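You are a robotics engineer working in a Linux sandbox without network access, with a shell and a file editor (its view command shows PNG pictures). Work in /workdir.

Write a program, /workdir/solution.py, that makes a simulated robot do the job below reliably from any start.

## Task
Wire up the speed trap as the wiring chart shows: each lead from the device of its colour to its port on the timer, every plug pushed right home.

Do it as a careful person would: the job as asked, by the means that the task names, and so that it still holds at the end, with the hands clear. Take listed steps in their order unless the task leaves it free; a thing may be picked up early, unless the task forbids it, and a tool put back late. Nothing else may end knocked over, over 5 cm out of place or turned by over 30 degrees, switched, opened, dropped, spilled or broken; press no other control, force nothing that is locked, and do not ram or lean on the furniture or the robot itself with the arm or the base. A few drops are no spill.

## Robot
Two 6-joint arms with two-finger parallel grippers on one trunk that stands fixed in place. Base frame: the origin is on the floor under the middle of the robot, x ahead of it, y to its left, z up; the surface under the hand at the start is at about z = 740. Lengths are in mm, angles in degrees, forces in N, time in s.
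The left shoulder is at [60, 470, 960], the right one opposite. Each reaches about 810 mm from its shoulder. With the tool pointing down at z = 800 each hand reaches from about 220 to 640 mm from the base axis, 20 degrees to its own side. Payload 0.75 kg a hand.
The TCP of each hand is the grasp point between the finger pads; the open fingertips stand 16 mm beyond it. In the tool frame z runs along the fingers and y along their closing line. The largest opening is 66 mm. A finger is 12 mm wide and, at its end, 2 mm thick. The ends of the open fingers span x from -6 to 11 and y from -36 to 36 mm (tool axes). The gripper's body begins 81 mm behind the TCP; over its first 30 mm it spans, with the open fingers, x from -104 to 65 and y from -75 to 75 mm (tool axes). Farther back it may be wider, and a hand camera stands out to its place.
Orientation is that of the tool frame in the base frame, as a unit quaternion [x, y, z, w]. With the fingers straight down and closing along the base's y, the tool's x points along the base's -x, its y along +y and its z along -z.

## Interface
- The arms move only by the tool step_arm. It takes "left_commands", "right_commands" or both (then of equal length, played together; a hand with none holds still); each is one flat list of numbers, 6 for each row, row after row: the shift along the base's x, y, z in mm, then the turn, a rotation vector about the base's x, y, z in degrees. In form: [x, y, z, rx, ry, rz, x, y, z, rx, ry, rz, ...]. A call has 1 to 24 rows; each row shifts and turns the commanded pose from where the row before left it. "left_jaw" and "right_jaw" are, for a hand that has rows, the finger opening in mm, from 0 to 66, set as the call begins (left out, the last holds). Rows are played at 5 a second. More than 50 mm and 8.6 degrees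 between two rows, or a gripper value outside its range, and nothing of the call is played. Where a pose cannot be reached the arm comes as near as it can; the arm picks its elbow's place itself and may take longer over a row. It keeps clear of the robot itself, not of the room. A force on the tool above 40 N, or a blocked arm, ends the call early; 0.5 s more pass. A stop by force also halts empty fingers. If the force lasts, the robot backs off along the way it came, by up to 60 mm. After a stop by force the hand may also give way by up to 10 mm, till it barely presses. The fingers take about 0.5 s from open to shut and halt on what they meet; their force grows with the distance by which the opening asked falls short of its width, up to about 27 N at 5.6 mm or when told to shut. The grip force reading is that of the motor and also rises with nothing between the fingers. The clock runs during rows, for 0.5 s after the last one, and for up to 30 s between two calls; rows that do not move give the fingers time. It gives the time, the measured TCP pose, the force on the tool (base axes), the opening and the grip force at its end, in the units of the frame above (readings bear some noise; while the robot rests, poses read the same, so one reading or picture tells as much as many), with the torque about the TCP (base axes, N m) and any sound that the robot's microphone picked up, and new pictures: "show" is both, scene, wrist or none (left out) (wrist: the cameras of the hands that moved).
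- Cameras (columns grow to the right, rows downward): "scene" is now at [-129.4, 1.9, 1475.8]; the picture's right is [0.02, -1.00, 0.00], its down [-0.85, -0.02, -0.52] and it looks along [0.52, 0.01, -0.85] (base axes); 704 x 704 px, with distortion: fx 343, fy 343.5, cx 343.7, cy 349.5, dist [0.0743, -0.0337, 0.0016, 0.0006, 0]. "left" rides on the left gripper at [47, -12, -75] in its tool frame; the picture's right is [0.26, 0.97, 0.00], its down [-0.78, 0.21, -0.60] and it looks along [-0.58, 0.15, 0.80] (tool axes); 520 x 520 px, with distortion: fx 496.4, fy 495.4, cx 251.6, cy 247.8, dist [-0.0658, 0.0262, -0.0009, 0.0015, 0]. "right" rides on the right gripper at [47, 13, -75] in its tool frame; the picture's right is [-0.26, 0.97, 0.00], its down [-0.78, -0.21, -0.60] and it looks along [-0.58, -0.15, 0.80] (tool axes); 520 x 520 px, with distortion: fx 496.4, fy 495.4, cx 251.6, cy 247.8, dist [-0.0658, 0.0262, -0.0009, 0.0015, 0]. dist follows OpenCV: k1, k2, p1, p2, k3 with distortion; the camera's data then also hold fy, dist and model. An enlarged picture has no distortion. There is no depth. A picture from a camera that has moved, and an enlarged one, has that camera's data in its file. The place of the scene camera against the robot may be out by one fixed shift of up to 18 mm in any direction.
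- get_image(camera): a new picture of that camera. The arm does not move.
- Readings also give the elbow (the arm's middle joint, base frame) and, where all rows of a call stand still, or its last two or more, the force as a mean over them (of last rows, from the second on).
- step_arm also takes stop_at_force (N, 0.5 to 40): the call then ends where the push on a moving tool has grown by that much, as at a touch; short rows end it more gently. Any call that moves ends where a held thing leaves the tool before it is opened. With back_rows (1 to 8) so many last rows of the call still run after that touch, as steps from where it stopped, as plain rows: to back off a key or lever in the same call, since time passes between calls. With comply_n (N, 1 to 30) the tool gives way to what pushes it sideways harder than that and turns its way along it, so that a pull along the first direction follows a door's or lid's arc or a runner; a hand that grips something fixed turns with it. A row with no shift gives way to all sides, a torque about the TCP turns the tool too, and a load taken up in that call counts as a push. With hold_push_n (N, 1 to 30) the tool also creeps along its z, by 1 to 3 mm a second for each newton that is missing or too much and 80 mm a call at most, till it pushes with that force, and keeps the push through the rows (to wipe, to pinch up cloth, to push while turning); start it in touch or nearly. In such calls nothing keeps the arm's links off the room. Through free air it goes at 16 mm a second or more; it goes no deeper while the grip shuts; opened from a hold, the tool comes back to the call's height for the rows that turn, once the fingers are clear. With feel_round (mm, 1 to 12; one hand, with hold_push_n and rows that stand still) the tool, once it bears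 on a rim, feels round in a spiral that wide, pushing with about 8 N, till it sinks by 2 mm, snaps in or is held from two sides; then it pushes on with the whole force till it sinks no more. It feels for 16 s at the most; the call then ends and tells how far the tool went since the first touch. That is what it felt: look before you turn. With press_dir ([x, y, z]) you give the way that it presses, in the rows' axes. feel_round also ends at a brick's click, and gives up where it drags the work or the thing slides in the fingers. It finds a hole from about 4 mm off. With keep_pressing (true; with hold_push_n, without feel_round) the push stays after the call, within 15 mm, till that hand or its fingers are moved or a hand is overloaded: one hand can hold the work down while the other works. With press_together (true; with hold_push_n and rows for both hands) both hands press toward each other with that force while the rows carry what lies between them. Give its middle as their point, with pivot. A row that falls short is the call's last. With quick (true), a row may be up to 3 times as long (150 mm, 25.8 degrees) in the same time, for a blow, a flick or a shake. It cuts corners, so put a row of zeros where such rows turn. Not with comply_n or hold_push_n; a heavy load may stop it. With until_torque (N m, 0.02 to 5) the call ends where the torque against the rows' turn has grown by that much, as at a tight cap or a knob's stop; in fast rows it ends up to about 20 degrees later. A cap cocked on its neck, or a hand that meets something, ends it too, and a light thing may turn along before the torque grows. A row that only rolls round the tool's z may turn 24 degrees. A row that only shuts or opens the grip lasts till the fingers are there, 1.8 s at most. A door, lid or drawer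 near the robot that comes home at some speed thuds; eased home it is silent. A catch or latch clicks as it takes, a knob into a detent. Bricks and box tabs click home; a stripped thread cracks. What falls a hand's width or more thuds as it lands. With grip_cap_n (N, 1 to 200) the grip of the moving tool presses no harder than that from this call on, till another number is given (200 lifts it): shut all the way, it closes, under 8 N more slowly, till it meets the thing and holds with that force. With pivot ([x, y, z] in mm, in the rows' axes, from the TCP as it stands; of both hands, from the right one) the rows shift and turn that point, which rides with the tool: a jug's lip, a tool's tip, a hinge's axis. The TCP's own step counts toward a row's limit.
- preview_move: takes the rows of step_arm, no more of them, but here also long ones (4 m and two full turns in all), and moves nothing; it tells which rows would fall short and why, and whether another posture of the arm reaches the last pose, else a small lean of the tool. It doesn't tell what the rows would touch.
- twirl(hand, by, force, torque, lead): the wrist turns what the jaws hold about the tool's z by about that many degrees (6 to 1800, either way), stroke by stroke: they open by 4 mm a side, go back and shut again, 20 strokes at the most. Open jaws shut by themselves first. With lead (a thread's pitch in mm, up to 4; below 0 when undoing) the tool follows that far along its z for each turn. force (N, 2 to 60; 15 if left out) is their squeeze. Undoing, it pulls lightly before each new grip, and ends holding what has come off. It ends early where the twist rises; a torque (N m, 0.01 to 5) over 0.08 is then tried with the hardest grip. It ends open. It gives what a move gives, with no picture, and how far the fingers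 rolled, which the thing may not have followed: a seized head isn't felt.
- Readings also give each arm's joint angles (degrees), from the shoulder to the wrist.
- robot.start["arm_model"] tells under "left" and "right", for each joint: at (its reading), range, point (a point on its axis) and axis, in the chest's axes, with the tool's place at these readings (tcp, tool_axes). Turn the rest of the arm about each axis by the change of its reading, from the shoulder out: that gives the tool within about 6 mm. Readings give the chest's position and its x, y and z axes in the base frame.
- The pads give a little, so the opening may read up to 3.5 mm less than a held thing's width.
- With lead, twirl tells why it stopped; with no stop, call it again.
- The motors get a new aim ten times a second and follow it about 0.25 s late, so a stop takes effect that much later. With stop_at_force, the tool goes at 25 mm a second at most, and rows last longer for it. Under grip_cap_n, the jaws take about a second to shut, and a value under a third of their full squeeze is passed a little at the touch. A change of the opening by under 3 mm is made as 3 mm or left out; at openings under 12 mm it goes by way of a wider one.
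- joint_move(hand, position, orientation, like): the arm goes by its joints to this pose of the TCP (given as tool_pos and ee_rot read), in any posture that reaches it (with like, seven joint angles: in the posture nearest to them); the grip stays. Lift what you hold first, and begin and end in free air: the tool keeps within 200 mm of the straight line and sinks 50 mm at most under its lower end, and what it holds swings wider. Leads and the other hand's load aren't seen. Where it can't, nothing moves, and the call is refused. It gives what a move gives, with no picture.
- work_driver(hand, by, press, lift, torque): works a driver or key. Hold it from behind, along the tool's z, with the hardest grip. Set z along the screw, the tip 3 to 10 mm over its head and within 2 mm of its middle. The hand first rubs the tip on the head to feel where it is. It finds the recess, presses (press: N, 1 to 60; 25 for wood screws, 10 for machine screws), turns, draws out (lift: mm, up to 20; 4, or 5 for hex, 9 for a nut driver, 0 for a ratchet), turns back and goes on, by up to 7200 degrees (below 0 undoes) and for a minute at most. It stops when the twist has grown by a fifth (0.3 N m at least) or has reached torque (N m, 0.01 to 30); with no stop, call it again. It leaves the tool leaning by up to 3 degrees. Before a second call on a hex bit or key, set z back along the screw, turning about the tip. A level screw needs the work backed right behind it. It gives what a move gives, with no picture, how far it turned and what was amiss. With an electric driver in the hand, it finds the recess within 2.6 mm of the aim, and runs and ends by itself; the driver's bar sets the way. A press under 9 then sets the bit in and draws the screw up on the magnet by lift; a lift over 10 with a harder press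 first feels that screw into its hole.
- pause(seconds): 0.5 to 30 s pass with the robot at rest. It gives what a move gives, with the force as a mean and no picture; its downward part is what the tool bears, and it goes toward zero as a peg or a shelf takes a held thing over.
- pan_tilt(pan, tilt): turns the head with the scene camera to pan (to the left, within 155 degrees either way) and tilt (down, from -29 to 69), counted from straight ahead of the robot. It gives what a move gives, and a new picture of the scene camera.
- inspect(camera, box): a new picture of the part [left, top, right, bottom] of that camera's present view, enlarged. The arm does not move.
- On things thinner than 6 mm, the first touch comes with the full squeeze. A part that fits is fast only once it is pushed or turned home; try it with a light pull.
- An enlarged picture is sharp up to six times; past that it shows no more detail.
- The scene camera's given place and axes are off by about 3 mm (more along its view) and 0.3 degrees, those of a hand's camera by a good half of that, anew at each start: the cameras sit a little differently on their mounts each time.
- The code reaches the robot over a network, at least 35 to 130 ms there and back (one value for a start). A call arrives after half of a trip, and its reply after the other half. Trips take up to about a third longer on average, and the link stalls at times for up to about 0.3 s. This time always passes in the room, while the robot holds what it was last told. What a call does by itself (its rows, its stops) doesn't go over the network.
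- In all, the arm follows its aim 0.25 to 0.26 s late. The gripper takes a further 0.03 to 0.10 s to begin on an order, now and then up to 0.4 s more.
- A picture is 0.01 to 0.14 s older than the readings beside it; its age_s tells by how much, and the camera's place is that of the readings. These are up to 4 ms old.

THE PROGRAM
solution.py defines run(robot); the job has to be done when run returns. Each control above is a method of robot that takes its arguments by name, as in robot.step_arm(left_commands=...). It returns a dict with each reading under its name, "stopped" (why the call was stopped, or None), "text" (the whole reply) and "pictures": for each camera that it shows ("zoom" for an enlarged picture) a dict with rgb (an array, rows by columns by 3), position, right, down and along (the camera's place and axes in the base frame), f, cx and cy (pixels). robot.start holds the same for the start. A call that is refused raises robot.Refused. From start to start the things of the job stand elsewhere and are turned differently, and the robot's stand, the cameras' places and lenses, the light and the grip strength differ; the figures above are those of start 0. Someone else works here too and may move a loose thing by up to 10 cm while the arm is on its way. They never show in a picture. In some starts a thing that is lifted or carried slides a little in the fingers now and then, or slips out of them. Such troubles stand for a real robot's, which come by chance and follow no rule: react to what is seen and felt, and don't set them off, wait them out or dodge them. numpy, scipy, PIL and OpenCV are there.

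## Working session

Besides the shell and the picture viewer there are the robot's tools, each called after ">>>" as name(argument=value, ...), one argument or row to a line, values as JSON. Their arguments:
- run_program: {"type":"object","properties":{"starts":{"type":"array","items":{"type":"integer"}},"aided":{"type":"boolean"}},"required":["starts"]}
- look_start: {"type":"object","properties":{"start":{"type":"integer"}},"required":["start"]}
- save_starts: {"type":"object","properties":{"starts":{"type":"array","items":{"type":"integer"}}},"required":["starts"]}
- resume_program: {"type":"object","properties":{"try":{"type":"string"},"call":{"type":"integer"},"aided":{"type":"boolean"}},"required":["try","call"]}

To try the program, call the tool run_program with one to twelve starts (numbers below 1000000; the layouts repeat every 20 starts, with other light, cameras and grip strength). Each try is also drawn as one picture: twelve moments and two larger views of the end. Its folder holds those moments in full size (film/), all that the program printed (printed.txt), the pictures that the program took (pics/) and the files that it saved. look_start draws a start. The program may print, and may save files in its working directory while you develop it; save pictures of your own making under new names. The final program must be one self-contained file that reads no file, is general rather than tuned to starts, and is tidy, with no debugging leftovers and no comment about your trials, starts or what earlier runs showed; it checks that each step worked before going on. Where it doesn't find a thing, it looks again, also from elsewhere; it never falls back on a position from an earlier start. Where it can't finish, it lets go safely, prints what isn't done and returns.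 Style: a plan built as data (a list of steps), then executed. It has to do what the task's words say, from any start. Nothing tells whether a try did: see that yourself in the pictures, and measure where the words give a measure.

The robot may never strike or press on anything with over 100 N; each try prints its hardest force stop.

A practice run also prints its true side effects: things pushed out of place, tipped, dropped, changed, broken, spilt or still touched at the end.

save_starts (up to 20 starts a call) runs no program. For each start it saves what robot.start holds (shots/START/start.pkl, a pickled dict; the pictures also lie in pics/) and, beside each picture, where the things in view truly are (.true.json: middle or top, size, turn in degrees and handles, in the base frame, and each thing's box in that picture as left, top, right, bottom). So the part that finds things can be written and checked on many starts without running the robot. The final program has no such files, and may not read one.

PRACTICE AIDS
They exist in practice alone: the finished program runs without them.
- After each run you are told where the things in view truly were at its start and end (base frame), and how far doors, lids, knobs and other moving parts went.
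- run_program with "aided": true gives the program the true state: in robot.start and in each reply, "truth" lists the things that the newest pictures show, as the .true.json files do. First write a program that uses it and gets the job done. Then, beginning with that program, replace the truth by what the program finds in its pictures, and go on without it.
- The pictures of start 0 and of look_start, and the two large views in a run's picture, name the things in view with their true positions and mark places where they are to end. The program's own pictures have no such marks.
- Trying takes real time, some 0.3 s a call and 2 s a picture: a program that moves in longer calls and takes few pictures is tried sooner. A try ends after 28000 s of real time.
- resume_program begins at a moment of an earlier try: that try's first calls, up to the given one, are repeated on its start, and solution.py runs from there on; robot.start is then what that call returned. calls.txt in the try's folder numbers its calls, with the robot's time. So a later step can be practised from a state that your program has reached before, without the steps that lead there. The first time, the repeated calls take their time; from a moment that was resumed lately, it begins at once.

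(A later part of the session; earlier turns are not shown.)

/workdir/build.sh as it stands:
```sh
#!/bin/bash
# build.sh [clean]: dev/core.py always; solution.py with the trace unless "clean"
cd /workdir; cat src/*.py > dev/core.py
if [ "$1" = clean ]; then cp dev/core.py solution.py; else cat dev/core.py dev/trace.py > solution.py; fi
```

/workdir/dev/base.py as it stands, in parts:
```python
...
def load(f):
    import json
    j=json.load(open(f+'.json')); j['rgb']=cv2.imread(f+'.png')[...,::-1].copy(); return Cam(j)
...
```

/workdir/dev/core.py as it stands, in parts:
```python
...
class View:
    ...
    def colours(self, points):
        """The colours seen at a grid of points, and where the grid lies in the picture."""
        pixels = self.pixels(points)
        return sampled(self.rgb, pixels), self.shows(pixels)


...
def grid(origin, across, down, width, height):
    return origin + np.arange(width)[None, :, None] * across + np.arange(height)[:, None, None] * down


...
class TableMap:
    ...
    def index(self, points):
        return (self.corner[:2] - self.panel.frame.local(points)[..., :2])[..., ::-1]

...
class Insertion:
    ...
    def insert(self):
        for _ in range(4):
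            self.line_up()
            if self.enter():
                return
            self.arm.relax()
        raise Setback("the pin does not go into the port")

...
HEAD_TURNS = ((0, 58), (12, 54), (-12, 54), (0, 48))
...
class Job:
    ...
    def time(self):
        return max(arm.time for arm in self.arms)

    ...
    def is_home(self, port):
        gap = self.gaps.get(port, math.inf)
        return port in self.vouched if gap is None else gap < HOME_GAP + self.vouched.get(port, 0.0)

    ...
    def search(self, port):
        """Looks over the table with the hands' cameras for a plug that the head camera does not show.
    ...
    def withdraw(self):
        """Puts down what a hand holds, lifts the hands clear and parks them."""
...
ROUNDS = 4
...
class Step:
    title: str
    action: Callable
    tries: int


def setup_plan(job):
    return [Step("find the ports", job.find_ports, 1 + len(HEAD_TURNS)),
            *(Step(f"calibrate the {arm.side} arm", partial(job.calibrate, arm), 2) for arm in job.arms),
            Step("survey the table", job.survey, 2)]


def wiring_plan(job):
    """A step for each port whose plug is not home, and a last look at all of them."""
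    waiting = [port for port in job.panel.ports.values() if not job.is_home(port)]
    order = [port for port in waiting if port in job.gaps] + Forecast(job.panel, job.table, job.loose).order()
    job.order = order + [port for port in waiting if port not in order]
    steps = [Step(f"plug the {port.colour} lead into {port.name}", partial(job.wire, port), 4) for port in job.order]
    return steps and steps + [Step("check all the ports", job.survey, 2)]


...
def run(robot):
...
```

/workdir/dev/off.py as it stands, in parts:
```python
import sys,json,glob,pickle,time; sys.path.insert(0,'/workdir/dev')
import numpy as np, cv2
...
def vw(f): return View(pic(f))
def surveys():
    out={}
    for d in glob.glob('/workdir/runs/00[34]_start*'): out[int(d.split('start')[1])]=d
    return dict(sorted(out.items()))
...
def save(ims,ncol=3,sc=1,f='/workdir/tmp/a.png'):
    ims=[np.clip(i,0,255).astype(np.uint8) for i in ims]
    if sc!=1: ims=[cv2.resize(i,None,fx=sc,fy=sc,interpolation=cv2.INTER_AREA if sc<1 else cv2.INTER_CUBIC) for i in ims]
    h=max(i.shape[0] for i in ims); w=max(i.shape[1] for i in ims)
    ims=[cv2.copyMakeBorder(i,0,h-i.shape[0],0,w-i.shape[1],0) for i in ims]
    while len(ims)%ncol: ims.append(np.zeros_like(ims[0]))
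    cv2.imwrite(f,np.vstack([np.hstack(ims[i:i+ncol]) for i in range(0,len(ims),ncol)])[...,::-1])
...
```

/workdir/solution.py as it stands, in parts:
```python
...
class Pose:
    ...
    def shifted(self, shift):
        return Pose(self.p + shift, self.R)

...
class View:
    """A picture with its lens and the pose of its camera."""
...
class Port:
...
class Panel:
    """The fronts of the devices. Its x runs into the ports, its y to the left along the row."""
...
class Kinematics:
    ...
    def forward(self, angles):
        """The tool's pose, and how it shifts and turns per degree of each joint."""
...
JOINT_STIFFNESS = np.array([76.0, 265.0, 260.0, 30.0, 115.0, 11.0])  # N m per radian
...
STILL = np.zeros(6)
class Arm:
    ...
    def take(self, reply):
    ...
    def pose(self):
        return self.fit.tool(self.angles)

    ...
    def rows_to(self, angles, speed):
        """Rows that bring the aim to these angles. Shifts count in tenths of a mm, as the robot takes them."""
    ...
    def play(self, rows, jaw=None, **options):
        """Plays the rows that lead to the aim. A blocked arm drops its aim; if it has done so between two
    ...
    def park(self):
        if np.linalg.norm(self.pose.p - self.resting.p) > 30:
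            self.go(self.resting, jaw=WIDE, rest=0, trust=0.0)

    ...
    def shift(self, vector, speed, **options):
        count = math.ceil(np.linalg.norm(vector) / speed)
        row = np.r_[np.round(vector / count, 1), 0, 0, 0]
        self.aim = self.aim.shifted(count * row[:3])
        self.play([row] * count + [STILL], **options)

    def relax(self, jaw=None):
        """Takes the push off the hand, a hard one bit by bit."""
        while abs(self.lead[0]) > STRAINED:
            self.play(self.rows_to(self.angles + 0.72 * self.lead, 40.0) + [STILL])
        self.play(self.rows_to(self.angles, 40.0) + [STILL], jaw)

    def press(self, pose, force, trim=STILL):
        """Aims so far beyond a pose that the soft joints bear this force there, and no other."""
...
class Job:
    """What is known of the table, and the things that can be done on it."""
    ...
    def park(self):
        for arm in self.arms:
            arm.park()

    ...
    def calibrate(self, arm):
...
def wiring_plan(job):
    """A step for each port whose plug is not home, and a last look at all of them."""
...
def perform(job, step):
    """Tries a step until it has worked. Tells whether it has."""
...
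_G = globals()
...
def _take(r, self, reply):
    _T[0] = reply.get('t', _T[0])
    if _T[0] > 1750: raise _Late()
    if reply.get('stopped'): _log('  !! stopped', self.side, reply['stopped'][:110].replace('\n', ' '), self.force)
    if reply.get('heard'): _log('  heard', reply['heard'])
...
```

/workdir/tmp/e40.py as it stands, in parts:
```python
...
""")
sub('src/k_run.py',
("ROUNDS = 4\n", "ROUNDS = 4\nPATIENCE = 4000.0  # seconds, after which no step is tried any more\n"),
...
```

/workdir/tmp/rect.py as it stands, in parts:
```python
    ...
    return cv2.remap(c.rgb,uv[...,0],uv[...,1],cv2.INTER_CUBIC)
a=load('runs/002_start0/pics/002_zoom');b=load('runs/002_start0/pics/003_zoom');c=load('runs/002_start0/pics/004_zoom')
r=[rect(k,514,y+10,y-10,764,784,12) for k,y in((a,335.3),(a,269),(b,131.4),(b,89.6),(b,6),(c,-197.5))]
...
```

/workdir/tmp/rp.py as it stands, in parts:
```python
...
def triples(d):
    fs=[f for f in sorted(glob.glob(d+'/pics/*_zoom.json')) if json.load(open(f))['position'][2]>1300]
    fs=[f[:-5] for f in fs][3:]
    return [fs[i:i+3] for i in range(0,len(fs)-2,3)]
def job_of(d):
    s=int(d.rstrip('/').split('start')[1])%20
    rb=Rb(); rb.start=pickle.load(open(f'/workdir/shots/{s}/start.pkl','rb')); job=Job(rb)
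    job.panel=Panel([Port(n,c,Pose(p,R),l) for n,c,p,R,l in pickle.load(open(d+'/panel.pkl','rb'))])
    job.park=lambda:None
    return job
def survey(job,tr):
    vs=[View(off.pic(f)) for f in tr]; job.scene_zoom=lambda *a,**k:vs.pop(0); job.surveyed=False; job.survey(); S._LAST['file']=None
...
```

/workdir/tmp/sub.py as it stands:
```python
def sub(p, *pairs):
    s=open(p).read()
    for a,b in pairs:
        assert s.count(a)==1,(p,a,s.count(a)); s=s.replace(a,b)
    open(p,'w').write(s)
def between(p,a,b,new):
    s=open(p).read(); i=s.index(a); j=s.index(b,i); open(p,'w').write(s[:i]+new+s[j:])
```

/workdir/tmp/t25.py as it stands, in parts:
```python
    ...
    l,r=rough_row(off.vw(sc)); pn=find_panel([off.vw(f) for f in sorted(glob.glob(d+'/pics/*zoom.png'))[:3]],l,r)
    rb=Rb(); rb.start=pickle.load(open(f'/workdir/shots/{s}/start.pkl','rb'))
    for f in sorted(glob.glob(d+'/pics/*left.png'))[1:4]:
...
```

```bash
cd /workdir; cat > tmp/t32.py <<'E'
import sys; sys.path.insert(0,'/workdir/tmp')
from rp import *
import cProfile, pstats
os.chdir('/workdir/tmp')
d='/workdir/runs/028_start838'; job=job_of(d); T=triples(d)
t0=time.time(); c0=time.process_time()
cProfile.run('survey(job,T[5])','/tmp/prof'); print(time.time()-t0,time.process_time()-c0)
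pstats.Stats('/tmp/prof').sort_stats('cumtime').print_stats(28)
E
python3 tmp/t32.py | cut -c1-150 | grep -v "^$" | head -40; nproc; uptime
```

```text
4.542079210281372 7.339925591
Fri Dec 25 19:18:55 2026    /tmp/prof
         591156 function calls (591000 primitive calls) in 4.540 seconds
   Ordered by: cumulative time
   List reduced from 329 to 28 due to restriction <28>
   ncalls  tottime  percall  cumtime  percall filename:lineno(function)
        1    0.000    0.000    4.540    4.540 {built-in method builtins.exec}
        1    0.000    0.000    4.540    4.540 <string>:1(<module>)
        1    0.000    0.000    4.540    4.540 /workdir/tmp/rp.py:19(survey)
    116/1    0.001    0.000    4.473    4.473 /workdir/solution.py:2004(new)
        1    0.001    0.001    4.357    4.357 /workdir/solution.py:1568(survey)
        5    0.000    0.000    3.863    0.773 /workdir/solution.py:1598(lying_plugs)
        5    0.001    0.000    3.863    0.773 /workdir/solution.py:1032(plugs)
      103    0.049    0.000    2.308    0.022 /workdir/solution.py:597(fit_plug)
       30    0.007    0.000    1.588    0.053 /workdir/solution.py:1014(candidates)
      246    1.521    0.006    1.521    0.006 {filter2D}
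      412    0.037    0.000    1.099    0.003 /workdir/solution.py:514(__init__)
     1448    0.010    0.000    1.034    0.001 {built-in method builtins.sum}
      206    0.031    0.000    0.930    0.005 /workdir/solution.py:588(likeliest_change)
     2060    0.001    0.000    0.862    0.000 /workdir/solution.py:592(<genexpr>)
     1030    0.419    0.000    0.861    0.001 /workdir/solution.py:554(scores)
      412    0.120    0.000    0.618    0.002 /workdir/solution.py:540(measure)
    26536    0.345    0.000    0.345    0.000 {method 'reduce' of 'numpy.ufunc' objects}
        1    0.010    0.010    0.327    0.327 /workdir/solution.py:977(__init__)
     1442    0.319    0.000    0.319    0.000 {built-in method scipy.ndimage._nd_image.correlate1d}
     5702    0.197    0.000    0.311    0.000 /workdir/solution.py:119(pixels)
        3    0.005    0.002    0.252    0.084 /workdir/solution.py:959(table_layers)
        9    0.000    0.000    0.193    0.021 /workdir/solution.py:955(opened)
        9    0.192    0.021    0.192    0.021 {morphologyEx}
     2678    0.113    0.000    0.172    0.000 /workdir/solution.py:560(matches)
       10    0.000    0.000    0.164    0.016 /workdir/solution.py:1586(survey_port)
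     1648    0.072    0.000    0.162    0.000 /workdir/solution.py:543(<genexpr>)
2
 19:18:55 up 16:27,  0 users,  load average: 0.82, 0.44, 0.29
```

```bash
cd /workdir; ./build.sh; cat >> solution.py <<'E'

def run(robot):
    import time
    now = robot.start
    start = pickle.load(open('/workdir/shots/6/start.pkl', 'rb'))
    robot.start = start
    job = Job(robot)
    job.panel = Panel([Port(n, c, Pose(p, R), l) for n, c, p, R, l in pickle.load(open('/workdir/runs/028_start526/panel.pkl', 'rb'))])
    left, arm = job.arms
    for a in job.arms: a.take(now); a.aim = a.read
    arm.jaw = 0
    levers = np.degrees(arm.chain.forward(arm.angles)[1]) / 1000
    led = arm.angles + np.degrees(levers[:3].T @ np.array([19., 0, 0]) / JOINT_STIFFNESS)
    arm.rows_to(led, 3.0)
    print('lead', arm.lead, 'strain', arm.strain)
    time.sleep(2.0)
    arm.relax()
    print('lead', arm.lead, 'strain', arm.strain, arm.force, arm.read.p)
    # now the yank of the failed try, to leave the plug askew
    back = arm.angles - (led - arm.angles)
    arm.play(arm.rows_to(back, 40.0) + [STILL]); print(arm.force, arm.read.p)
    arm.play([STILL], jaw=31); print(arm.force, arm.read.p)
    arm.shift(-50 * arm.pose.R[:, 2], 15)
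    job.park()
    job.wide = View(robot.get_image(camera="scene")["pictures"]["scene"])
    for a in job.arms: job.calibrate(a)
    port = job.panel.ports['timer OUT']
    job.gaps[port] = None
    job.survey()
    try:
        for step in wiring_plan(job): perform(job, step)
    finally: print(job.gaps.values())
E
sed -i 's/if _T\[0\] > 1750/if _T[0] > 1500/' solution.py
```

```text
(no output)
```

>>> resume_program(
  try="028_start526",
  call=527,
)

```text
start 526: the program crashed; ended at 1042 s after 14 calls; force stops 0; side effects: none; picture: runs/031_start526/film.png
truly, at the start (base frame, mm): white lead middle [294.0, 199.0, 742.0]; white plug middle [412.0, 210.0, 746.0], turned -96.0 degrees; white plug middle [407.0, 164.0, 746.0], turned -96.0 degrees; green lead middle [309.0, -23.0, 742.0]; green plug middle [429.0, -36.0, 746.0], turned -107.0 degrees; green plug middle [416.0, -80.0, 746.0], turned -107.0 degrees; yellow lead middle [326.0, 318.0, 742.0]; yellow plug middle [447.0, 331.0, 746.0], turned -95.0 degrees; yellow plug middle [443.0, 285.0, 746.0], turned -95.0 degrees; blue lead middle [328.0, -194.0, 742.0]; blue plug middle [440.0, -154.0, 746.0], turned -82.0 degrees; blue plug middle [447.0, -199.0, 746.0], turned -82.0 degrees; red lead middle [312.0, 85.0, 742.0]; red plug middle [432.0, 68.0, 746.0], turned -109.0 degrees; red plug middle [417.0, 24.0, 746.0], turned -109.0 degrees
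truly, at the end (base frame, mm): white lead middle [395.0, 217.0, 758.0]; white plug middle [490.0, 334.0, 775.0], turned -88.0 degrees; white plug middle [491.0, 131.0, 776.0], turned -90.0 degrees; green lead middle [378.0, 145.0, 756.0]; green plug middle [493.0, 201.0, 776.0], turned -90.0 degrees; green plug middle [493.0, 89.0, 776.0], turned -90.0 degrees; yellow lead middle [389.0, 167.0, 759.0]; yellow plug middle [493.0, 269.0, 776.0], turned -90.0 degrees; yellow plug middle [493.0, 48.0, 776.0], turned -91.0 degrees; blue lead middle [366.0, -105.0, 756.0]; blue plug middle [413.0, 57.0, 768.0], turned -35.0 degrees; blue plug middle [490.0, -199.0, 776.0], turned -90.0 degrees; red lead middle [376.0, -77.0, 757.0]; red plug middle [493.0, -37.0, 776.0], turned -90.0 degrees; red plug middle [493.0, -107.0, 776.0], turned -90.0 degrees; red t-shirt middle [683.0, -399.0, 772.0], its own corners (two of the hem, then the upper outer ends) [[604.0, -404.0, 741.0], [676.0, -394.0, 741.0], [732.0, -497.0, 741.0], [628.0, -322.0, 741.0]], the middle of its top edge [766.0, -421.0, 745.0], 20% lying open
1014.3   heard snap
1014.3   heard snap
lead [-6.84 -0.45 -0.66 -5.12 -0.7  -0.  ] strain -6.634040245485264
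1018.0   !! RESYNC
lead [ 0.07 -0.2   0.53 -0.38 -0.48  0.16] strain 1.185749643469855 [-4.3 -8.8 -7.1] [481.9   8.  791.7]
1020.5   heard pop
[-4.1 -8.8  0.8] [402.1  64.  793.8]
[ 2.4  4.9 -0.3] [408.   61.1 794.8]
1026.5   !! LEAD left -1.9029432935759532 0.16478386917872417
1032.5   learn 3 [-0.22  0.02 -0.1  -2.31 -0.36 -1.22 10.6   3.92 -2.82]
1039.3   learn 2 [ 0.03  0.07 -0.35 -2.58  0.58 -0.23 11.   -0.35 -3.67]
1041.7   learn 2 [ 0.24 -0.02 -0.17 -2.7   0.49  0.02 12.32  0.52 -3.6 ]
Traceback (most recent call last):
  File "solution.py", line 2131, in run
    for a in job.arms: job.calibrate(a)
                       ~~~~~~~~~~~~~^^^
  File "solution.py", line 1566, in calibrate
    raise Setback(f"the {arm.side} hand's camera does not find the devices")
<run_path>.Setback: the left hand's camera does not find the devices
```

```bash
cd /workdir; python3 - <<'E'
import sys; sys.path.insert(0,'/workdir/tmp')
from sub import *
between('solution.py', "    # now the yank", "    arm.play([STILL], jaw=31)", """    arm.press(arm.pose.shifted(np.array([-2.0, 5.0, 0])), np.array([-9.0, 9.0, 0])); print(arm.force, arm.read.p)
    arm.relax(); print(arm.force, arm.read.p)
""")
sub('solution.py', ("    for a in job.arms: job.calibrate(a)\n", """    for a in job.arms:
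        try: job.calibrate(a)
        except Setback: a.park()
    old, count = plug_gap, [0]
    def fake(views, port, *a):
        r = old(views, port, *a)
        if port.name == 'timer OUT' and count[0] < 2:
            count[0] += 1; print('true gap', r); return None
        return r
    _G['plug_gap'] = fake
"""))
E
```

```text
(no output)
```

>>> resume_program(
  try="028_start526",
  call=527,
)

```text
start 526: the program ran to its end; ended at 1209 s after 97 calls; force stops 0; side effects: none; picture: runs/032_start526/film.png
truly, at the start (base frame, mm): white lead middle [294.0, 199.0, 742.0]; white plug middle [412.0, 210.0, 746.0], turned -96.0 degrees; white plug middle [407.0, 164.0, 746.0], turned -96.0 degrees; green lead middle [309.0, -23.0, 742.0]; green plug middle [429.0, -36.0, 746.0], turned -107.0 degrees; green plug middle [416.0, -80.0, 746.0], turned -107.0 degrees; yellow lead middle [326.0, 318.0, 742.0]; yellow plug middle [447.0, 331.0, 746.0], turned -95.0 degrees; yellow plug middle [443.0, 285.0, 746.0], turned -95.0 degrees; blue lead middle [328.0, -194.0, 742.0]; blue plug middle [440.0, -154.0, 746.0], turned -82.0 degrees; blue plug middle [447.0, -199.0, 746.0], turned -82.0 degrees; red lead middle [312.0, 85.0, 742.0]; red plug middle [432.0, 68.0, 746.0], turned -109.0 degrees; red plug middle [417.0, 24.0, 746.0], turned -109.0 degrees
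truly, at the end (base frame, mm): white lead middle [395.0, 217.0, 758.0]; white plug middle [490.0, 334.0, 775.0], turned -88.0 degrees; white plug middle [491.0, 131.0, 776.0], turned -90.0 degrees; green lead middle [377.0, 146.0, 757.0]; green plug middle [493.0, 201.0, 776.0], turned -90.0 degrees; green plug middle [493.0, 89.0, 776.0], turned -90.0 degrees; yellow lead middle [389.0, 165.0, 761.0]; yellow plug middle [493.0, 269.0, 776.0], turned -90.0 degrees; yellow plug middle [493.0, 47.0, 776.0], turned -90.0 degrees; blue lead middle [385.0, -98.0, 762.0]; blue plug middle [490.0, 5.0, 776.0], turned -90.0 degrees; blue plug middle [490.0, -199.0, 776.0], turned -90.0 degrees; red lead middle [376.0, -76.0, 758.0]; red plug middle [493.0, -37.0, 776.0], turned -90.0 degrees; red plug middle [493.0, -107.0, 776.0], turned -90.0 degrees; red t-shirt middle [683.0, -399.0, 772.0], its own corners (two of the hem, then the upper outer ends) [[604.0, -404.0, 741.0], [676.0, -394.0, 741.0], [732.0, -497.0, 741.0], [628.0, -322.0, 741.0]], the middle of its top edge [766.0, -421.0, 745.0], 20% lying open
 blue timer OUT right tilt 25 roll 0 (-104 -13 49) grip 18/0 (6.5, 6.5) cost 0.0 burden 0.0 to (-94 -27 15)
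1131.8   learn 6 [-0.43  0.3  -0.23  1.2   0.16 -0.1  13.08  4.39 -3.77]
1131.8   hover d004 moved [ 0.73 -0.11 -0.07]
1138.9   down [ 1.39  0.7   2.4   0.39 -0.58  0.03] [1.1 0.9 1.8]
1141.6   width 16.9
1149.4   learn 5 [ 0.69  0.39 -0.21 -2.56  0.48  0.49 15.33  1.93 -0.49]
1152.3   approach (-21, -18) [-18.54   1.48   0.7 ] [ 0.1  -0.38  0.17] [-4.5 -6.7  0.9]
1152.3   measure d005 n 1 q [0.69, 0.63] sup [0.63 0.53 0.1  0.81 0.82 0.38] moved [ 2.53 -0.68 -1.38  0.57  1.84  0.52] tip [-16.01   0.89  -0.97] [0.67 1.46 0.68] anch [0.08 0.16 0.11] [ 0.21 -0.01  0.24]
1156.0   approach (-14, -11) [-12.12   0.88  -1.13] [ 0.01 -0.04  0.08] [-4.8 -7.1  1.6]
1156.0   measure d006 n 1 q [0.68, 0.64] sup [0.66 0.58 0.25 0.8  0.8  0.44] moved [ 0.05 -0.18 -0.22  0.12 -0.14 -0.06] tip [-12.06   0.7   -1.33] [ 0.13 -0.18  0.03] anch [0.06 0.08 0.1 ] [ 0.57  0.52 -0.37]
1161.5   approach (-7, -4, -1.5) [-2.13  0.94  1.2 ] [ 0.28 -0.06  0.01] [-2.1 -2.6  1. ]
1170.1   approach (-7, -4, -1.5) [-1.02 -0.25  1.24] [ 0.1  -0.15 -0.06] [-5.1 -7.7  1.2]
1180.1   approach (-7, -4, -1.5) [-1.96  0.75  3.33] [0.03 0.06 0.29] [-4.4 -6.5  0.4]
1182.2   approach (3,) [0.59 1.6  0.51] [0.09 0.11 0.01] [-5.4 -7.9 -0.5]
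1184.1   push 3 [1.02 1.62 0.27] [ 0.11 -0.02  0.08] [-4.2  0.   2.7] 16.9
1186.1   push 6 [1.57 1.03 0.08] [-0.27 -0.48  0.33] [-7.  -0.3  3. ] 16.9
1187.8   push 8 [ 3.21 -0.13  0.52] [-0.51 -0.58  0.54] [-10.1  -2.7  -0.5] 16.9
1189.8   push 11 [ 4.52 -0.07  0.43] [-0.34 -0.59  0.54] [-9.2  0.9 -0.5] 16.9
1191.9   push 14 [ 4.89 -0.11  0.39] [-0.58 -0.52  0.6 ] [-14.9  -0.8  -1.4] 16.9
1193.7   push 17 [ 5.57 -0.07  0.15] [-0.69 -0.45  0.49] [-20.4  -4.7  -2.1] 16.9
1195.4   heard snap
1195.4   push 19 [ 9.74 -0.23  0.57] [-0.39 -0.72  0.49] [-20.6  -5.3  -4.8] 16.9
1195.4   letgo [ 9.74 -0.23  0.57] [-20.6  -5.3  -4.8] 16.9
1208.0 SURVEY d007 home 10 tDC IN:-0.4/0.84 POWER:0.3/0.87 tSTART:-0.4/0.82 START:-0.3/0.53 tRESET:-0.5/0.79 RESET:-0.4/0.53 tOUT:-0.0/0.67 DISPLAY:-0.3/0.58 tFINISH:-0.5/0.79 FINISH:-0.3/0.52 | 
dict_values([np.float64(-0.44412536539987), np.float64(0.2815583439934629), np.float64(-0.3960436446214289), np.float64(-0.28825846609793776), np.float64(-0.4974508881855789), np.float64(-0.3863600012239303), np.float64(-0.31715444432302997), np.float64(-0.4640158992351769), np.float64(-0.2970435322894312), np.float64(-9.134290087601442e-05)])
```

```bash
cd /workdir; head -42 runs/032_start526/printed.txt | cut -c1-170; grep -h "approach (-7" runs/02[78]*/printed.txt | python3 -c "
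import sys,re,numpy as np
v=np.array([[float(x) for x in re.search(r'\) \[(.*?)\]',l).group(1).split()] for l in sys.stdin])
r=np.linalg.norm(v[:,1:],axis=1); print(len(r),np.percentile(r,[50,75,90,95,99]))"; for f in runs/02[78]*/printed.txt; do echo $f $(grep -c "approach (-7" $f) $(grep -c "approach (3" $f) $(grep -c "MOVE plug" $f); done
```

```text
1014.3   heard snap
1014.3   heard snap
lead [-6.84 -0.45 -0.66 -5.12 -0.7  -0.  ] strain -6.634040245485264
1018.0   !! RESYNC
lead [ 0.07 -0.2   0.53 -0.38 -0.48  0.16] strain 1.185749643469855 [-4.3 -8.8 -7.1] [481.9   8.  791.7]
[  1.6 -18.9  -0.3] [480.3  10.3 793.4]
[-2.2 -3.8 -3.1] [480.5  10.1 793.3]
[-0.9 -3.  -0.8] [482.6  10.3 795.2]
1040.6   learn 2 [-0.27  0.05 -0.13 -2.34 -0.07 -0.94 11.58  1.14 -2.71]
1047.2   learn 2 [-0.08  0.04 -0.15 -2.85  0.41  0.   11.96 -1.88 -3.72]
1059.5   learn 2 [ 0.18 -0.12 -0.05 -2.5   0.72  0.03 14.26 -1.62 -3.2 ]
1064.3   learn 2 [-0.44  0.17 -0.03  0.08 -0.64  0.17  8.93  1.02 -7.53]
1071.5   learn 3 [-0.6   0.19 -0.08  0.9  -0.11 -0.09 11.48  5.16 -4.72]
1085.7   learn 2 [-0.59  0.2  -0.03  0.91 -0.15 -0.09 11.78  5.13 -4.38]
true gap 1.0785489291850419
1088.5 SURVEY d001 home 9 tDC IN:-0.4/0.83 POWER:0.3/0.87 tSTART:-0.4/0.81 START:-0.3/0.53 tRESET:-0.5/0.77 RESET:-0.4/0.54 tOUT:1.1/0.69 DISPLAY:-0.3/0.57 tFINISH:0.0/0.
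1093.7   learn 3 [ 0.65  0.29 -0.35 -2.39  0.68  0.24 14.97  2.5  -1.96]
1097.4   learn 5 [-0.59  0.07 -0.11  1.17  0.17 -0.26 12.24  5.55 -5.15]
true gap 1.6232346283549244
1097.4   gap d002 None timer OUT [[0.4  0.63 0.  ]
 [0.79 0.88 0.  ]]
1101.1   PULL OUT (25, None)
1112.2   heard pop
1112.2   pulled [-26.71   5.36  -7.39] [ 4.8 -7.3 -2.1]
1112.2 PUT BACK
1119.5   down [-0.98  2.32 -0.01  0.52  0.36  0.1 ] [-2.3  4.8  3.7]
1125.5 SURVEY d003 home 9 tDC IN:-0.4/0.84 POWER:0.3/0.88 tSTART:-0.4/0.80 START:-0.3/0.54 tRESET:-0.5/0.78 RESET:-0.4/0.53 DISPLAY:-0.3/0.57 tFINISH:-0.5/0.80 FINISH:-0.
1125.5 MOVE plug blue timer OUT right tilt 25 roll 0 (-104 -13 49) grip 18/0 (6.5, 6.5) cost 0.0 burden 0.0 to (-94 -27 15)
1131.8   learn 6 [-0.43  0.3  -0.23  1.2   0.16 -0.1  13.08  4.39 -3.77]
1131.8   hover d004 moved [ 0.73 -0.11 -0.07]
1138.9   down [ 1.39  0.7   2.4   0.39 -0.58  0.03] [1.1 0.9 1.8]
1141.6   width 16.9
1149.4   learn 5 [ 0.69  0.39 -0.21 -2.56  0.48  0.49 15.33  1.93 -0.49]
1152.3   approach (-21, -18) [-18.54   1.48   0.7 ] [ 0.1  -0.38  0.17] [-4.5 -6.7  0.9]
1152.3   measure d005 n 1 q [0.69, 0.63] sup [0.63 0.53 0.1  0.81 0.82 0.38] moved [ 2.53 -0.68 -1.38  0.57  1.84  0.52] tip [-16.01   0.89  -0.97] [0.67 1.46 0.68] anch 
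1156.0   approach (-14, -11) [-12.12   0.88  -1.13] [ 0.01 -0.04  0.08] [-4.8 -7.1  1.6]
1156.0   measure d006 n 1 q [0.68, 0.64] sup [0.66 0.58 0.25 0.8  0.8  0.44] moved [ 0.05 -0.18 -0.22  0.12 -0.14 -0.06] tip [-12.06   0.7   -1.33] [ 0.13 -0.18  0.03] an
1161.5   approach (-7, -4, -1.5) [-2.13  0.94  1.2 ] [ 0.28 -0.06  0.01] [-2.1 -2.6  1. ]
1170.1   approach (-7, -4, -1.5) [-1.02 -0.25  1.24] [ 0.1  -0.15 -0.06] [-5.1 -7.7  1.2]
1180.1   approach (-7, -4, -1.5) [-1.96  0.75  3.33] [0.03 0.06 0.29] [-4.4 -6.5  0.4]
1182.2   approach (3,) [0.59 1.6  0.51] [0.09 0.11 0.01] [-5.4 -7.9 -0.5]
1184.1   push 3 [1.02 1.62 0.27] [ 0.11 -0.02  0.08] [-4.2  0.   2.7] 16.9
348 [1.00996299 1.5604156  2.94354672 3.69158479 4.93476611]
runs/027_start1/printed.txt 25 13 11
runs/027_start12/printed.txt 20 12 10
runs/027_start13/printed.txt 27 11 11
runs/027_start14/printed.txt 27 14 10
runs/027_start16/printed.txt 19 11 10
runs/027_start17/printed.txt 15 10 10
runs/027_start19/printed.txt 10 10 10
runs/027_start9/printed.txt 22 11 10
runs/028_start1043/printed.txt 9 5 5
runs/028_start1150/printed.txt 19 10 10
runs/028_start120/printed.txt 10 8 9
runs/028_start1254/printed.txt 24 10 10
runs/028_start222/printed.txt 18 10 10
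runs/028_start324/printed.txt 8 5 5
runs/028_start425/printed.txt 11 7 10
runs/028_start526/printed.txt 20 11 10
runs/028_start627/printed.txt 22 11 10
runs/028_start733/printed.txt 18 10 10
runs/028_start838/printed.txt 17 10 10
runs/028_start941/printed.txt 7 5 5
```

```bash
cd /workdir; ./build.sh; cat > tmp/t33.py <<'E'
import sys; sys.path.insert(0,'/workdir/dev')
from off import *
import os
ims=[]
runs={}
for d in sorted(glob.glob('/workdir/runs/02[5-8]_start*')):
    if os.path.exists(d+'/panel.pkl'): runs[int(d.split('start')[1])%20]=d
print(sorted(runs))
for s,d in sorted(runs.items()):
    ports=pickle.load(open(d+'/panel.pkl','rb')); ports.sort(key=lambda p:-p[2][1])
    row=np.hstack([p[4] for p in ports]); row=np.clip((row-row.min())/(np.percentile(row,99.5)-row.min())*255,0,255)
    row=cv2.cvtColor(row.astype(np.uint8),cv2.COLOR_GRAY2RGB)[10:50]; cv2.putText(row,str(s),(0,12),0,0.5,(255,0,0),1); ims.append(row)
a=np.vstack(ims)
ch=[]
for s in range(20):
    st=pickle.load(open(f'/workdir/shots/{s}/start.pkl','rb')); v=View(st['pictures']['scene'])
    tr=json.load(open(glob.glob(f'/workdir/shots/{s}/pics/*scene.true.json')[0])) if glob.glob(f'/workdir/shots/{s}/pics/*scene.true.json') else None
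    if s==0: print(str(tr)[:600])
save([a],1,0.75)
E
python3 tmp/t33.py; ls runs/003_start0/pics runs/004_start*/pics | head -14
```

```text
[0, 1, 2, 3, 4, 5, 6, 7, 8, 9, 10, 12, 13, 14, 16, 17, 18, 19]
{'time_s': 0.0, 'things': [{'name': 'white lead', 'centre': [321.0, 124.0, 745.0], 'corners': [[246.0, 99.0, 746.0], [263.0, 69.0, 747.0], [416.0, 149.0, 746.0], [395.0, 188.0, 746.0]], 'top_z': 747.0, 'box': [277, 314, 321, 372]}, {'name': 'white plug', 'centre': [414.0, 198.0, 746.0], 'size': [12.0, 12.0, 48.0], 'yaw': -61.0, 'tilt': 90, 'foot_top_z': [740.0, 752.0], 'box': [271, 307, 279, 321]}, {'name': 'white plug', 'centre': [436.0, 158.0, 746.0], 'size': [12.0, 12.0, 48.0], 'yaw': -65.0, 'tilt': 90, 'foot_top_z': [740.0, 752.0], 'box': [287, 301, 294, 315]}, {'name': 'green lead', 'cent
runs/003_start0/pics:
000_left.json
000_left.png
000_right.json
000_right.png
000_scene.json
000_scene.png
001_scene.json
001_scene.png
002_zoom.json
002_zoom.png
003_zoom.json
003_zoom.png
004_zoom.json
```

View /workdir/tmp/a.png

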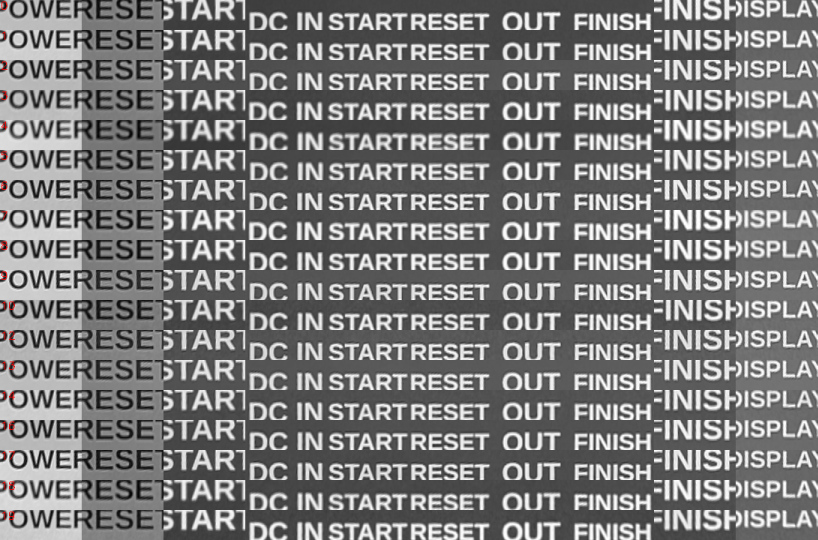

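```bash
cd /workdir; cat > tmp/t34.py <<'E'
import sys; sys.path.insert(0,'/workdir/dev')
from off import *
ims=[]
for s,d in surveys().items():
    v=vw(d+'/pics/002_zoom')
    tr=json.load(open(glob.glob(f'/workdir/shots/{s}/pics/*scene.true.json')[0]))
    c=[t for t in tr['things'] if 'chart' in t['name']]
    if not c: print(s,'no chart'); continue
    c=np.array(c[0]['centre'])
    pts=grid(c+[0,150,130],np.array([0,-1.,0]),np.array([0,0,-1.]),300,230)
    im=v.colours(pts)[0].copy(); cv2.putText(im,str(s),(2,16),0,0.6,(255,0,0),2); ims.append(im)
save(ims,6,0.9)
E
python3 tmp/t34.py
```

```text
0 no chart
1 no chart
2 no chart
3 no chart
4 no chart
5 no chart
6 no chart
7 no chart
8 no chart
9 no chart
10 no chart
12 no chart
13 no chart
14 no chart
16 no chart
17 no chart
18 no chart
19 no chartTraceback (most recent call last):
  File "/workdir/tmp/t34.py", line 12, in <module>
    save(ims,6,0.9)
    ~~~~^^^^^^^^^^^
  File "/workdir/dev/off.py", line 20, in save
    h=max(i.shape[0] for i in ims); w=max(i.shape[1] for i in ims)
ValueError: max() iterable argument is empty
```

View /workdir/tmp/a.png

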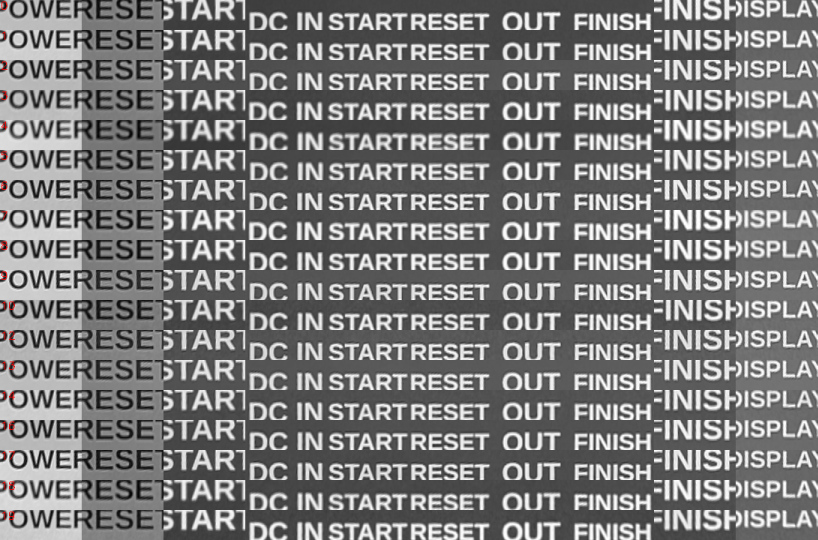

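```bash
cd /workdir; cat > tmp/t34.py <<'E'
import sys; sys.path.insert(0,'/workdir/dev')
from off import *
ims=[]
for d in sorted(glob.glob('/workdir/runs/02[5-8]_start*')):
    s=int(d.split('start')[1])%20
    fs=sorted(glob.glob(d+'/film/*.png'))
    if not fs or s in [k for k,_ in ims]: continue
    im=cv2.imread(fs[-1])[...,::-1]; h,w=im.shape[:2]
    im=im[int(.12*h):int(.42*h),int(.35*w):int(.8*w)].copy(); cv2.putText(im,str(s),(2,16),0,0.6,(255,0,0),2); ims.append((s,im))
print(h,w)
save([i for _,i in sorted(ims,key=lambda a:a[0])],5,360/ims[0][1].shape[1])
E
python3 tmp/t34.py
```

```text
400 640
```

View /workdir/tmp/a.png

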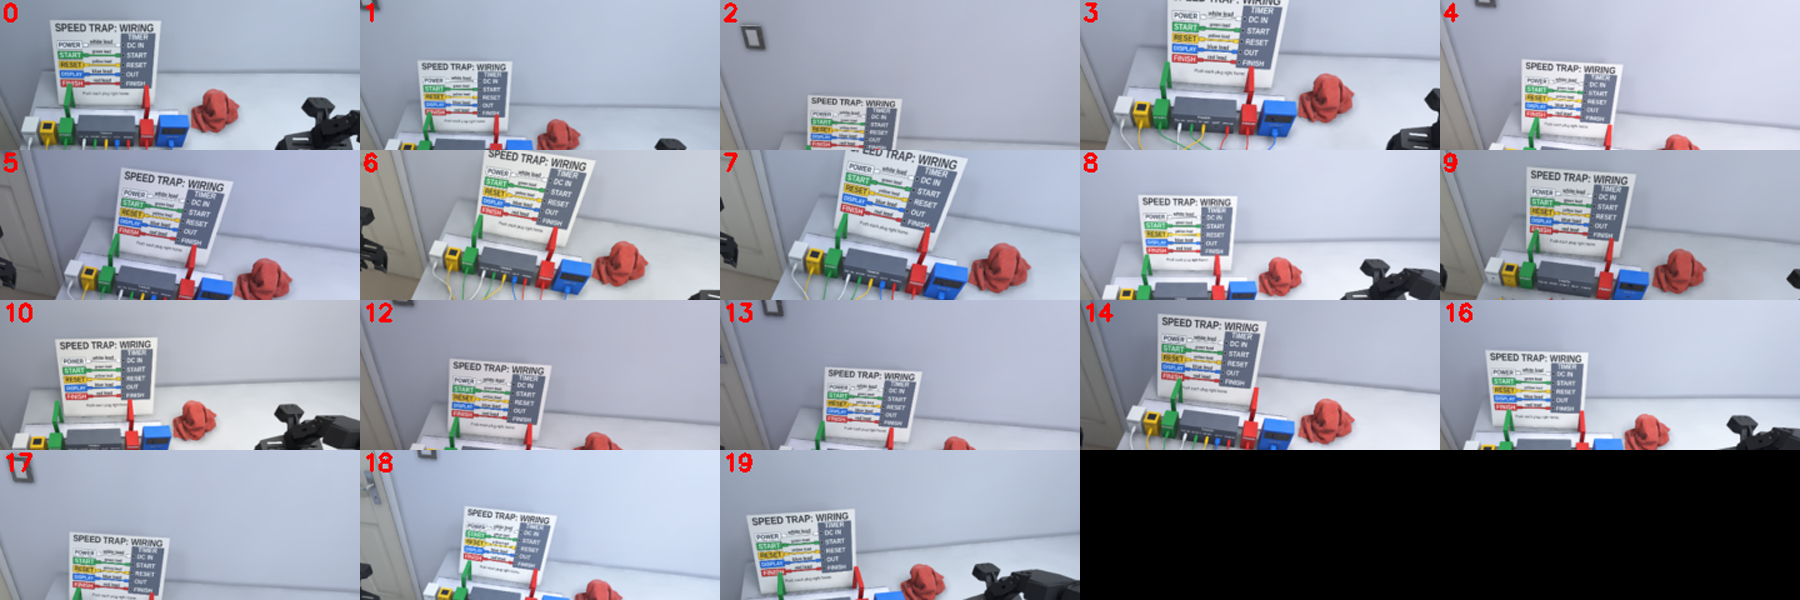

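```bash
cd /workdir; cat > tmp/e41.py <<'E'
import sys; sys.path.insert(0,'/workdir/tmp')
from sub import *
sub('src/k_run.py', ("    tries: int\n", "    tries: int\n    essential: bool = False\n"))
between('src/k_run.py', "def setup_plan", "def wiring_plan", '''def setup_plan(job):
    return [Step("find the ports", job.find_ports, 1 + len(HEAD_TURNS), essential=True),
            *(Step(f"calibrate the {arm.side} arm", partial(job.calibrate, arm), 2, essential=True) for arm in job.arms),
            Step("survey the table", job.survey, 2, essential=True),
            Step("unhook the leads", job.unhook, 3)]


''')
s=open('src/k_run.py').read(); s=s[:s.index("def run(robot)")]+'''def execute(job, plan):
    """Carries out the steps in their order, unless an essential one fails. Tells whether it got through."""
    return all(perform(job, step) or not step.essential for step in plan)


def run(robot):
    job = Job(robot)
    if not execute(job, setup_plan(job)):
        print("Not done: no lead is plugged in.")
        return
    for _ in range(ROUNDS):
        execute(job, wiring_plan(job))
    job.withdraw()
    undone = [f"{port.colour} lead in {port.name}" for port in job.panel.ports.values() if not job.is_home(port)]
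    print(f"Not done: {', '.join(undone)}." if undone else "All ten plugs are home.")
'''
open('src/k_run.py','w').write(s)
E
python3 tmp/e41.py; ./build.sh; python3 -c "import solution"; python3 -m pyflakes dev/core.py 2>&1 | head; ls shots/11 shots/15; cp -r src old/src_033
```

```text
python3.13: No module named pyflakes
shots/11:
pics
start.pkl

shots/15:
pics
start.pkl
```

>>> run_program(
  starts=[2000,2021,2043,2064,2085,2106,2128,2149,2171,2195,2216],
)

```text
start 2000: the program ran to its end; ended at 923 s after 574 calls; force stops 0; side effects: none; picture: runs/033_start2000/film.png
truly, at the start (base frame, mm): white lead middle [321.0, 124.0, 745.0]; white plug middle [414.0, 198.0, 746.0], turned -61.0 degrees; white plug middle [436.0, 158.0, 746.0], turned -65.0 degrees; green lead middle [317.0, -17.0, 742.0]; green plug middle [439.0, -21.0, 746.0], turned -103.0 degrees; green plug middle [428.0, -66.0, 746.0], turned -103.0 degrees; yellow lead middle [302.0, 276.0, 742.0]; yellow plug middle [417.0, 313.0, 746.0], turned -83.0 degrees; yellow plug middle [423.0, 268.0, 746.0], turned -83.0 degrees; blue lead middle [301.0, -201.0, 742.0]; blue plug middle [400.0, -135.0, 746.0], turned -68.0 degrees; blue plug middle [418.0, -178.0, 746.0], turned -68.0 degrees; red lead middle [314.0, 78.0, 742.0]; red plug middle [436.0, 86.0, 746.0], turned -97.0 degrees; red plug middle [430.0, 40.0, 746.0], turned -98.0 degrees
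truly, at the end (base frame, mm): white lead middle [386.0, 232.0, 758.0]; white plug middle [491.0, 335.0, 776.0], turned -90.0 degrees; white plug middle [491.0, 131.0, 776.0], turned -90.0 degrees; green lead middle [377.0, 142.0, 758.0]; green plug middle [493.0, 201.0, 776.0], turned -90.0 degrees; green plug middle [493.0, 89.0, 776.0], turned -90.0 degrees; yellow lead middle [388.0, 161.0, 762.0]; yellow plug middle [493.0, 269.0, 776.0], turned -90.0 degrees; yellow plug middle [493.0, 47.0, 776.0], turned -90.0 degrees; blue lead middle [386.0, -98.0, 758.0]; blue plug middle [490.0, 5.0, 776.0], turned -90.0 degrees; blue plug middle [490.0, -199.0, 776.0], turned -90.0 degrees; red lead middle [375.0, -76.0, 759.0]; red plug middle [493.0, -37.0, 776.0], turned -90.0 degrees; red plug middle [493.0, -107.0, 776.0], turned -90.0 degrees; red t-shirt middle [683.0, -399.0, 772.0], its own corners (two of the hem, then the upper outer ends) [[604.0, -404.0, 741.0], [676.0, -394.0, 741.0], [732.0, -497.0, 741.0], [628.0, -322.0, 741.0]], the middle of its top edge [766.0, -421.0, 745.0], 20% lying open
                                                                                                                                                                                                                                                                                                                                                                                                                                                                                                                                                                                                                                                                                                                                                                                                                                                                                                                                                                                                                                                                                                                                                                                                                                                                                                                      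                                                                                                                                                                                                                                                                                                                                                                                                                                                                                                                                                                                                                                                                                                                                                                                                                                                                                                                                                                                                                                                                                                                                                                                                                                                                    end t=922

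start 2021: the program ran to its end; ended at 1224 s after 764 calls; force stops 1, the hardest at 40 N; side effects: none; picture: runs/033_start2021/film.png
truly, at the start (base frame, mm): white lead middle [344.0, 193.0, 742.0]; white plug middle [460.0, 217.0, 746.0], turned -90.0 degrees; white plug middle [461.0, 171.0, 746.0], turned -90.0 degrees; green lead middle [318.0, -48.0, 743.0]; green plug middle [431.0, 4.0, 746.0], turned -73.0 degrees; green plug middle [432.0, -36.0, 746.0], turned -73.0 degrees; yellow lead middle [354.0, 260.0, 742.0]; yellow plug middle [466.0, 308.0, 746.0], turned -78.0 degrees; yellow plug middle [475.0, 263.0, 746.0], turned -78.0 degrees; blue lead middle [377.0, -97.0, 744.0]; blue plug middle [494.0, -87.0, 746.0], turned -94.0 degrees; blue plug middle [492.0, -132.0, 746.0], turned -98.0 degrees; red lead middle [361.0, 82.0, 742.0]; red plug middle [483.0, 89.0, 746.0], turned -98.0 degrees; red plug middle [476.0, 43.0, 746.0], turned -98.0 degrees
truly, at the end (base frame, mm): white lead middle [436.0, 281.0, 757.0]; white plug middle [541.0, 385.0, 776.0], turned -89.0 degrees; white plug middle [541.0, 181.0, 776.0], turned -90.0 degrees; green lead middle [434.0, 172.0, 757.0]; green plug middle [543.0, 251.0, 776.0], turned -90.0 degrees; green plug middle [543.0, 139.0, 776.0], turned -89.0 degrees; yellow lead middle [438.0, 210.0, 761.0]; yellow plug middle [543.0, 319.0, 776.0], turned -90.0 degrees; yellow plug middle [543.0, 97.0, 776.0], turned -90.0 degrees; blue lead middle [468.0, 3.0, 770.0]; blue plug middle [541.0, 55.0, 776.0], turned -90.0 degrees; blue plug middle [541.0, -149.0, 776.0], turned -90.0 degrees; red lead middle [425.0, -19.0, 758.0]; red plug middle [543.0, 13.0, 776.0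], turned -90.0 degrees; red plug middle [543.0, -57.0, 776.0], turned -90.0 degrees
                                                                                                                                                                                                                                                                                                                                                                                                                                                                                                                                                                                                                                                                                                                                                                                                                                                                                                                                                                                                                                                                                                                                                                                                                                                                                                                                                                                                                                                                                                                                                                                                                                                                                                                                                                                                                                                                                                                                                                                                                                                                                                                                                                                                                                                                                                                                                                                                           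                                                                                                                                                                              end t=1224

start 2043: the program ran to its end; ended at 771 s after 505 calls; force stops 0; side effects: none; picture: runs/033_start2043/film.png
truly, at the start (base frame, mm): white lead middle [289.0, 142.0, 742.0]; white plug middle [386.0, 211.0, 746.0], turned -66.0 degrees; white plug middle [405.0, 169.0, 746.0], turned -66.0 degrees; green lead middle [310.0, -79.0, 743.0]; green plug middle [418.0, -18.0, 746.0], turned -73.0 degrees; green plug middle [427.0, -63.0, 746.0], turned -73.0 degrees; yellow lead middle [334.0, 261.0, 742.0]; yellow plug middle [453.0, 286.0, 746.0], turned -89.0 degrees; yellow plug middle [454.0, 240.0, 746.0], turned -89.0 degrees; blue lead middle [344.0, -137.0, 743.0]; blue plug middle [466.0, -124.0, 746.0], turned -90.0 degrees; blue plug middle [456.0, -168.0, 746.0], turned -94.0 degrees; red lead middle [291.0, 46.0, 742.0]; red plug middle [407.0, 80.0, 746.0], turned -84.0 degrees; red plug middle [412.0, 34.0, 746.0], turned -84.0 degrees
truly, at the end (base frame, mm): white lead middle [386.0, 231.0, 758.0]; white plug middle [490.0, 335.0, 776.0], turned -89.0 degrees; white plug middle [490.0, 131.0, 776.0], turned -91.0 degrees; green lead middle [377.0, 141.0, 758.0]; green plug middle [493.0, 201.0, 776.0], turned -90.0 degrees; green plug middle [493.0, 89.0, 776.0], turned -90.0 degrees; yellow lead middle [388.0, 162.0, 762.0]; yellow plug middle [493.0, 269.0, 776.0], turned -90.0 degrees; yellow plug middle [493.0, 47.0, 776.0], turned -91.0 degrees; blue lead middle [386.0, -97.0, 758.0]; blue plug middle [490.0, 5.0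, 776.0], turned -90.0 degrees; blue plug middle [491.0, -199.0, 776.0], turned -90.0 degrees; red lead middle [375.0, -76.0, 759.0]; red plug middle [493.0, -37.0, 776.0], turned -90.0 degrees; red plug middle [493.0, -107.0, 776.0], turned -90.0 degrees; red t-shirt middle [683.0, -399.0, 772.0], its own corners (two of the hem, then the upper outer ends) [[604.0, -404.0, 741.0], [676.0, -394.0, 741.0], [732.0, -497.0, 741.0], [628.0, -322.0, 741.0]], the middle of its top edge [766.0, -421.0, 745.0], 20% lying open
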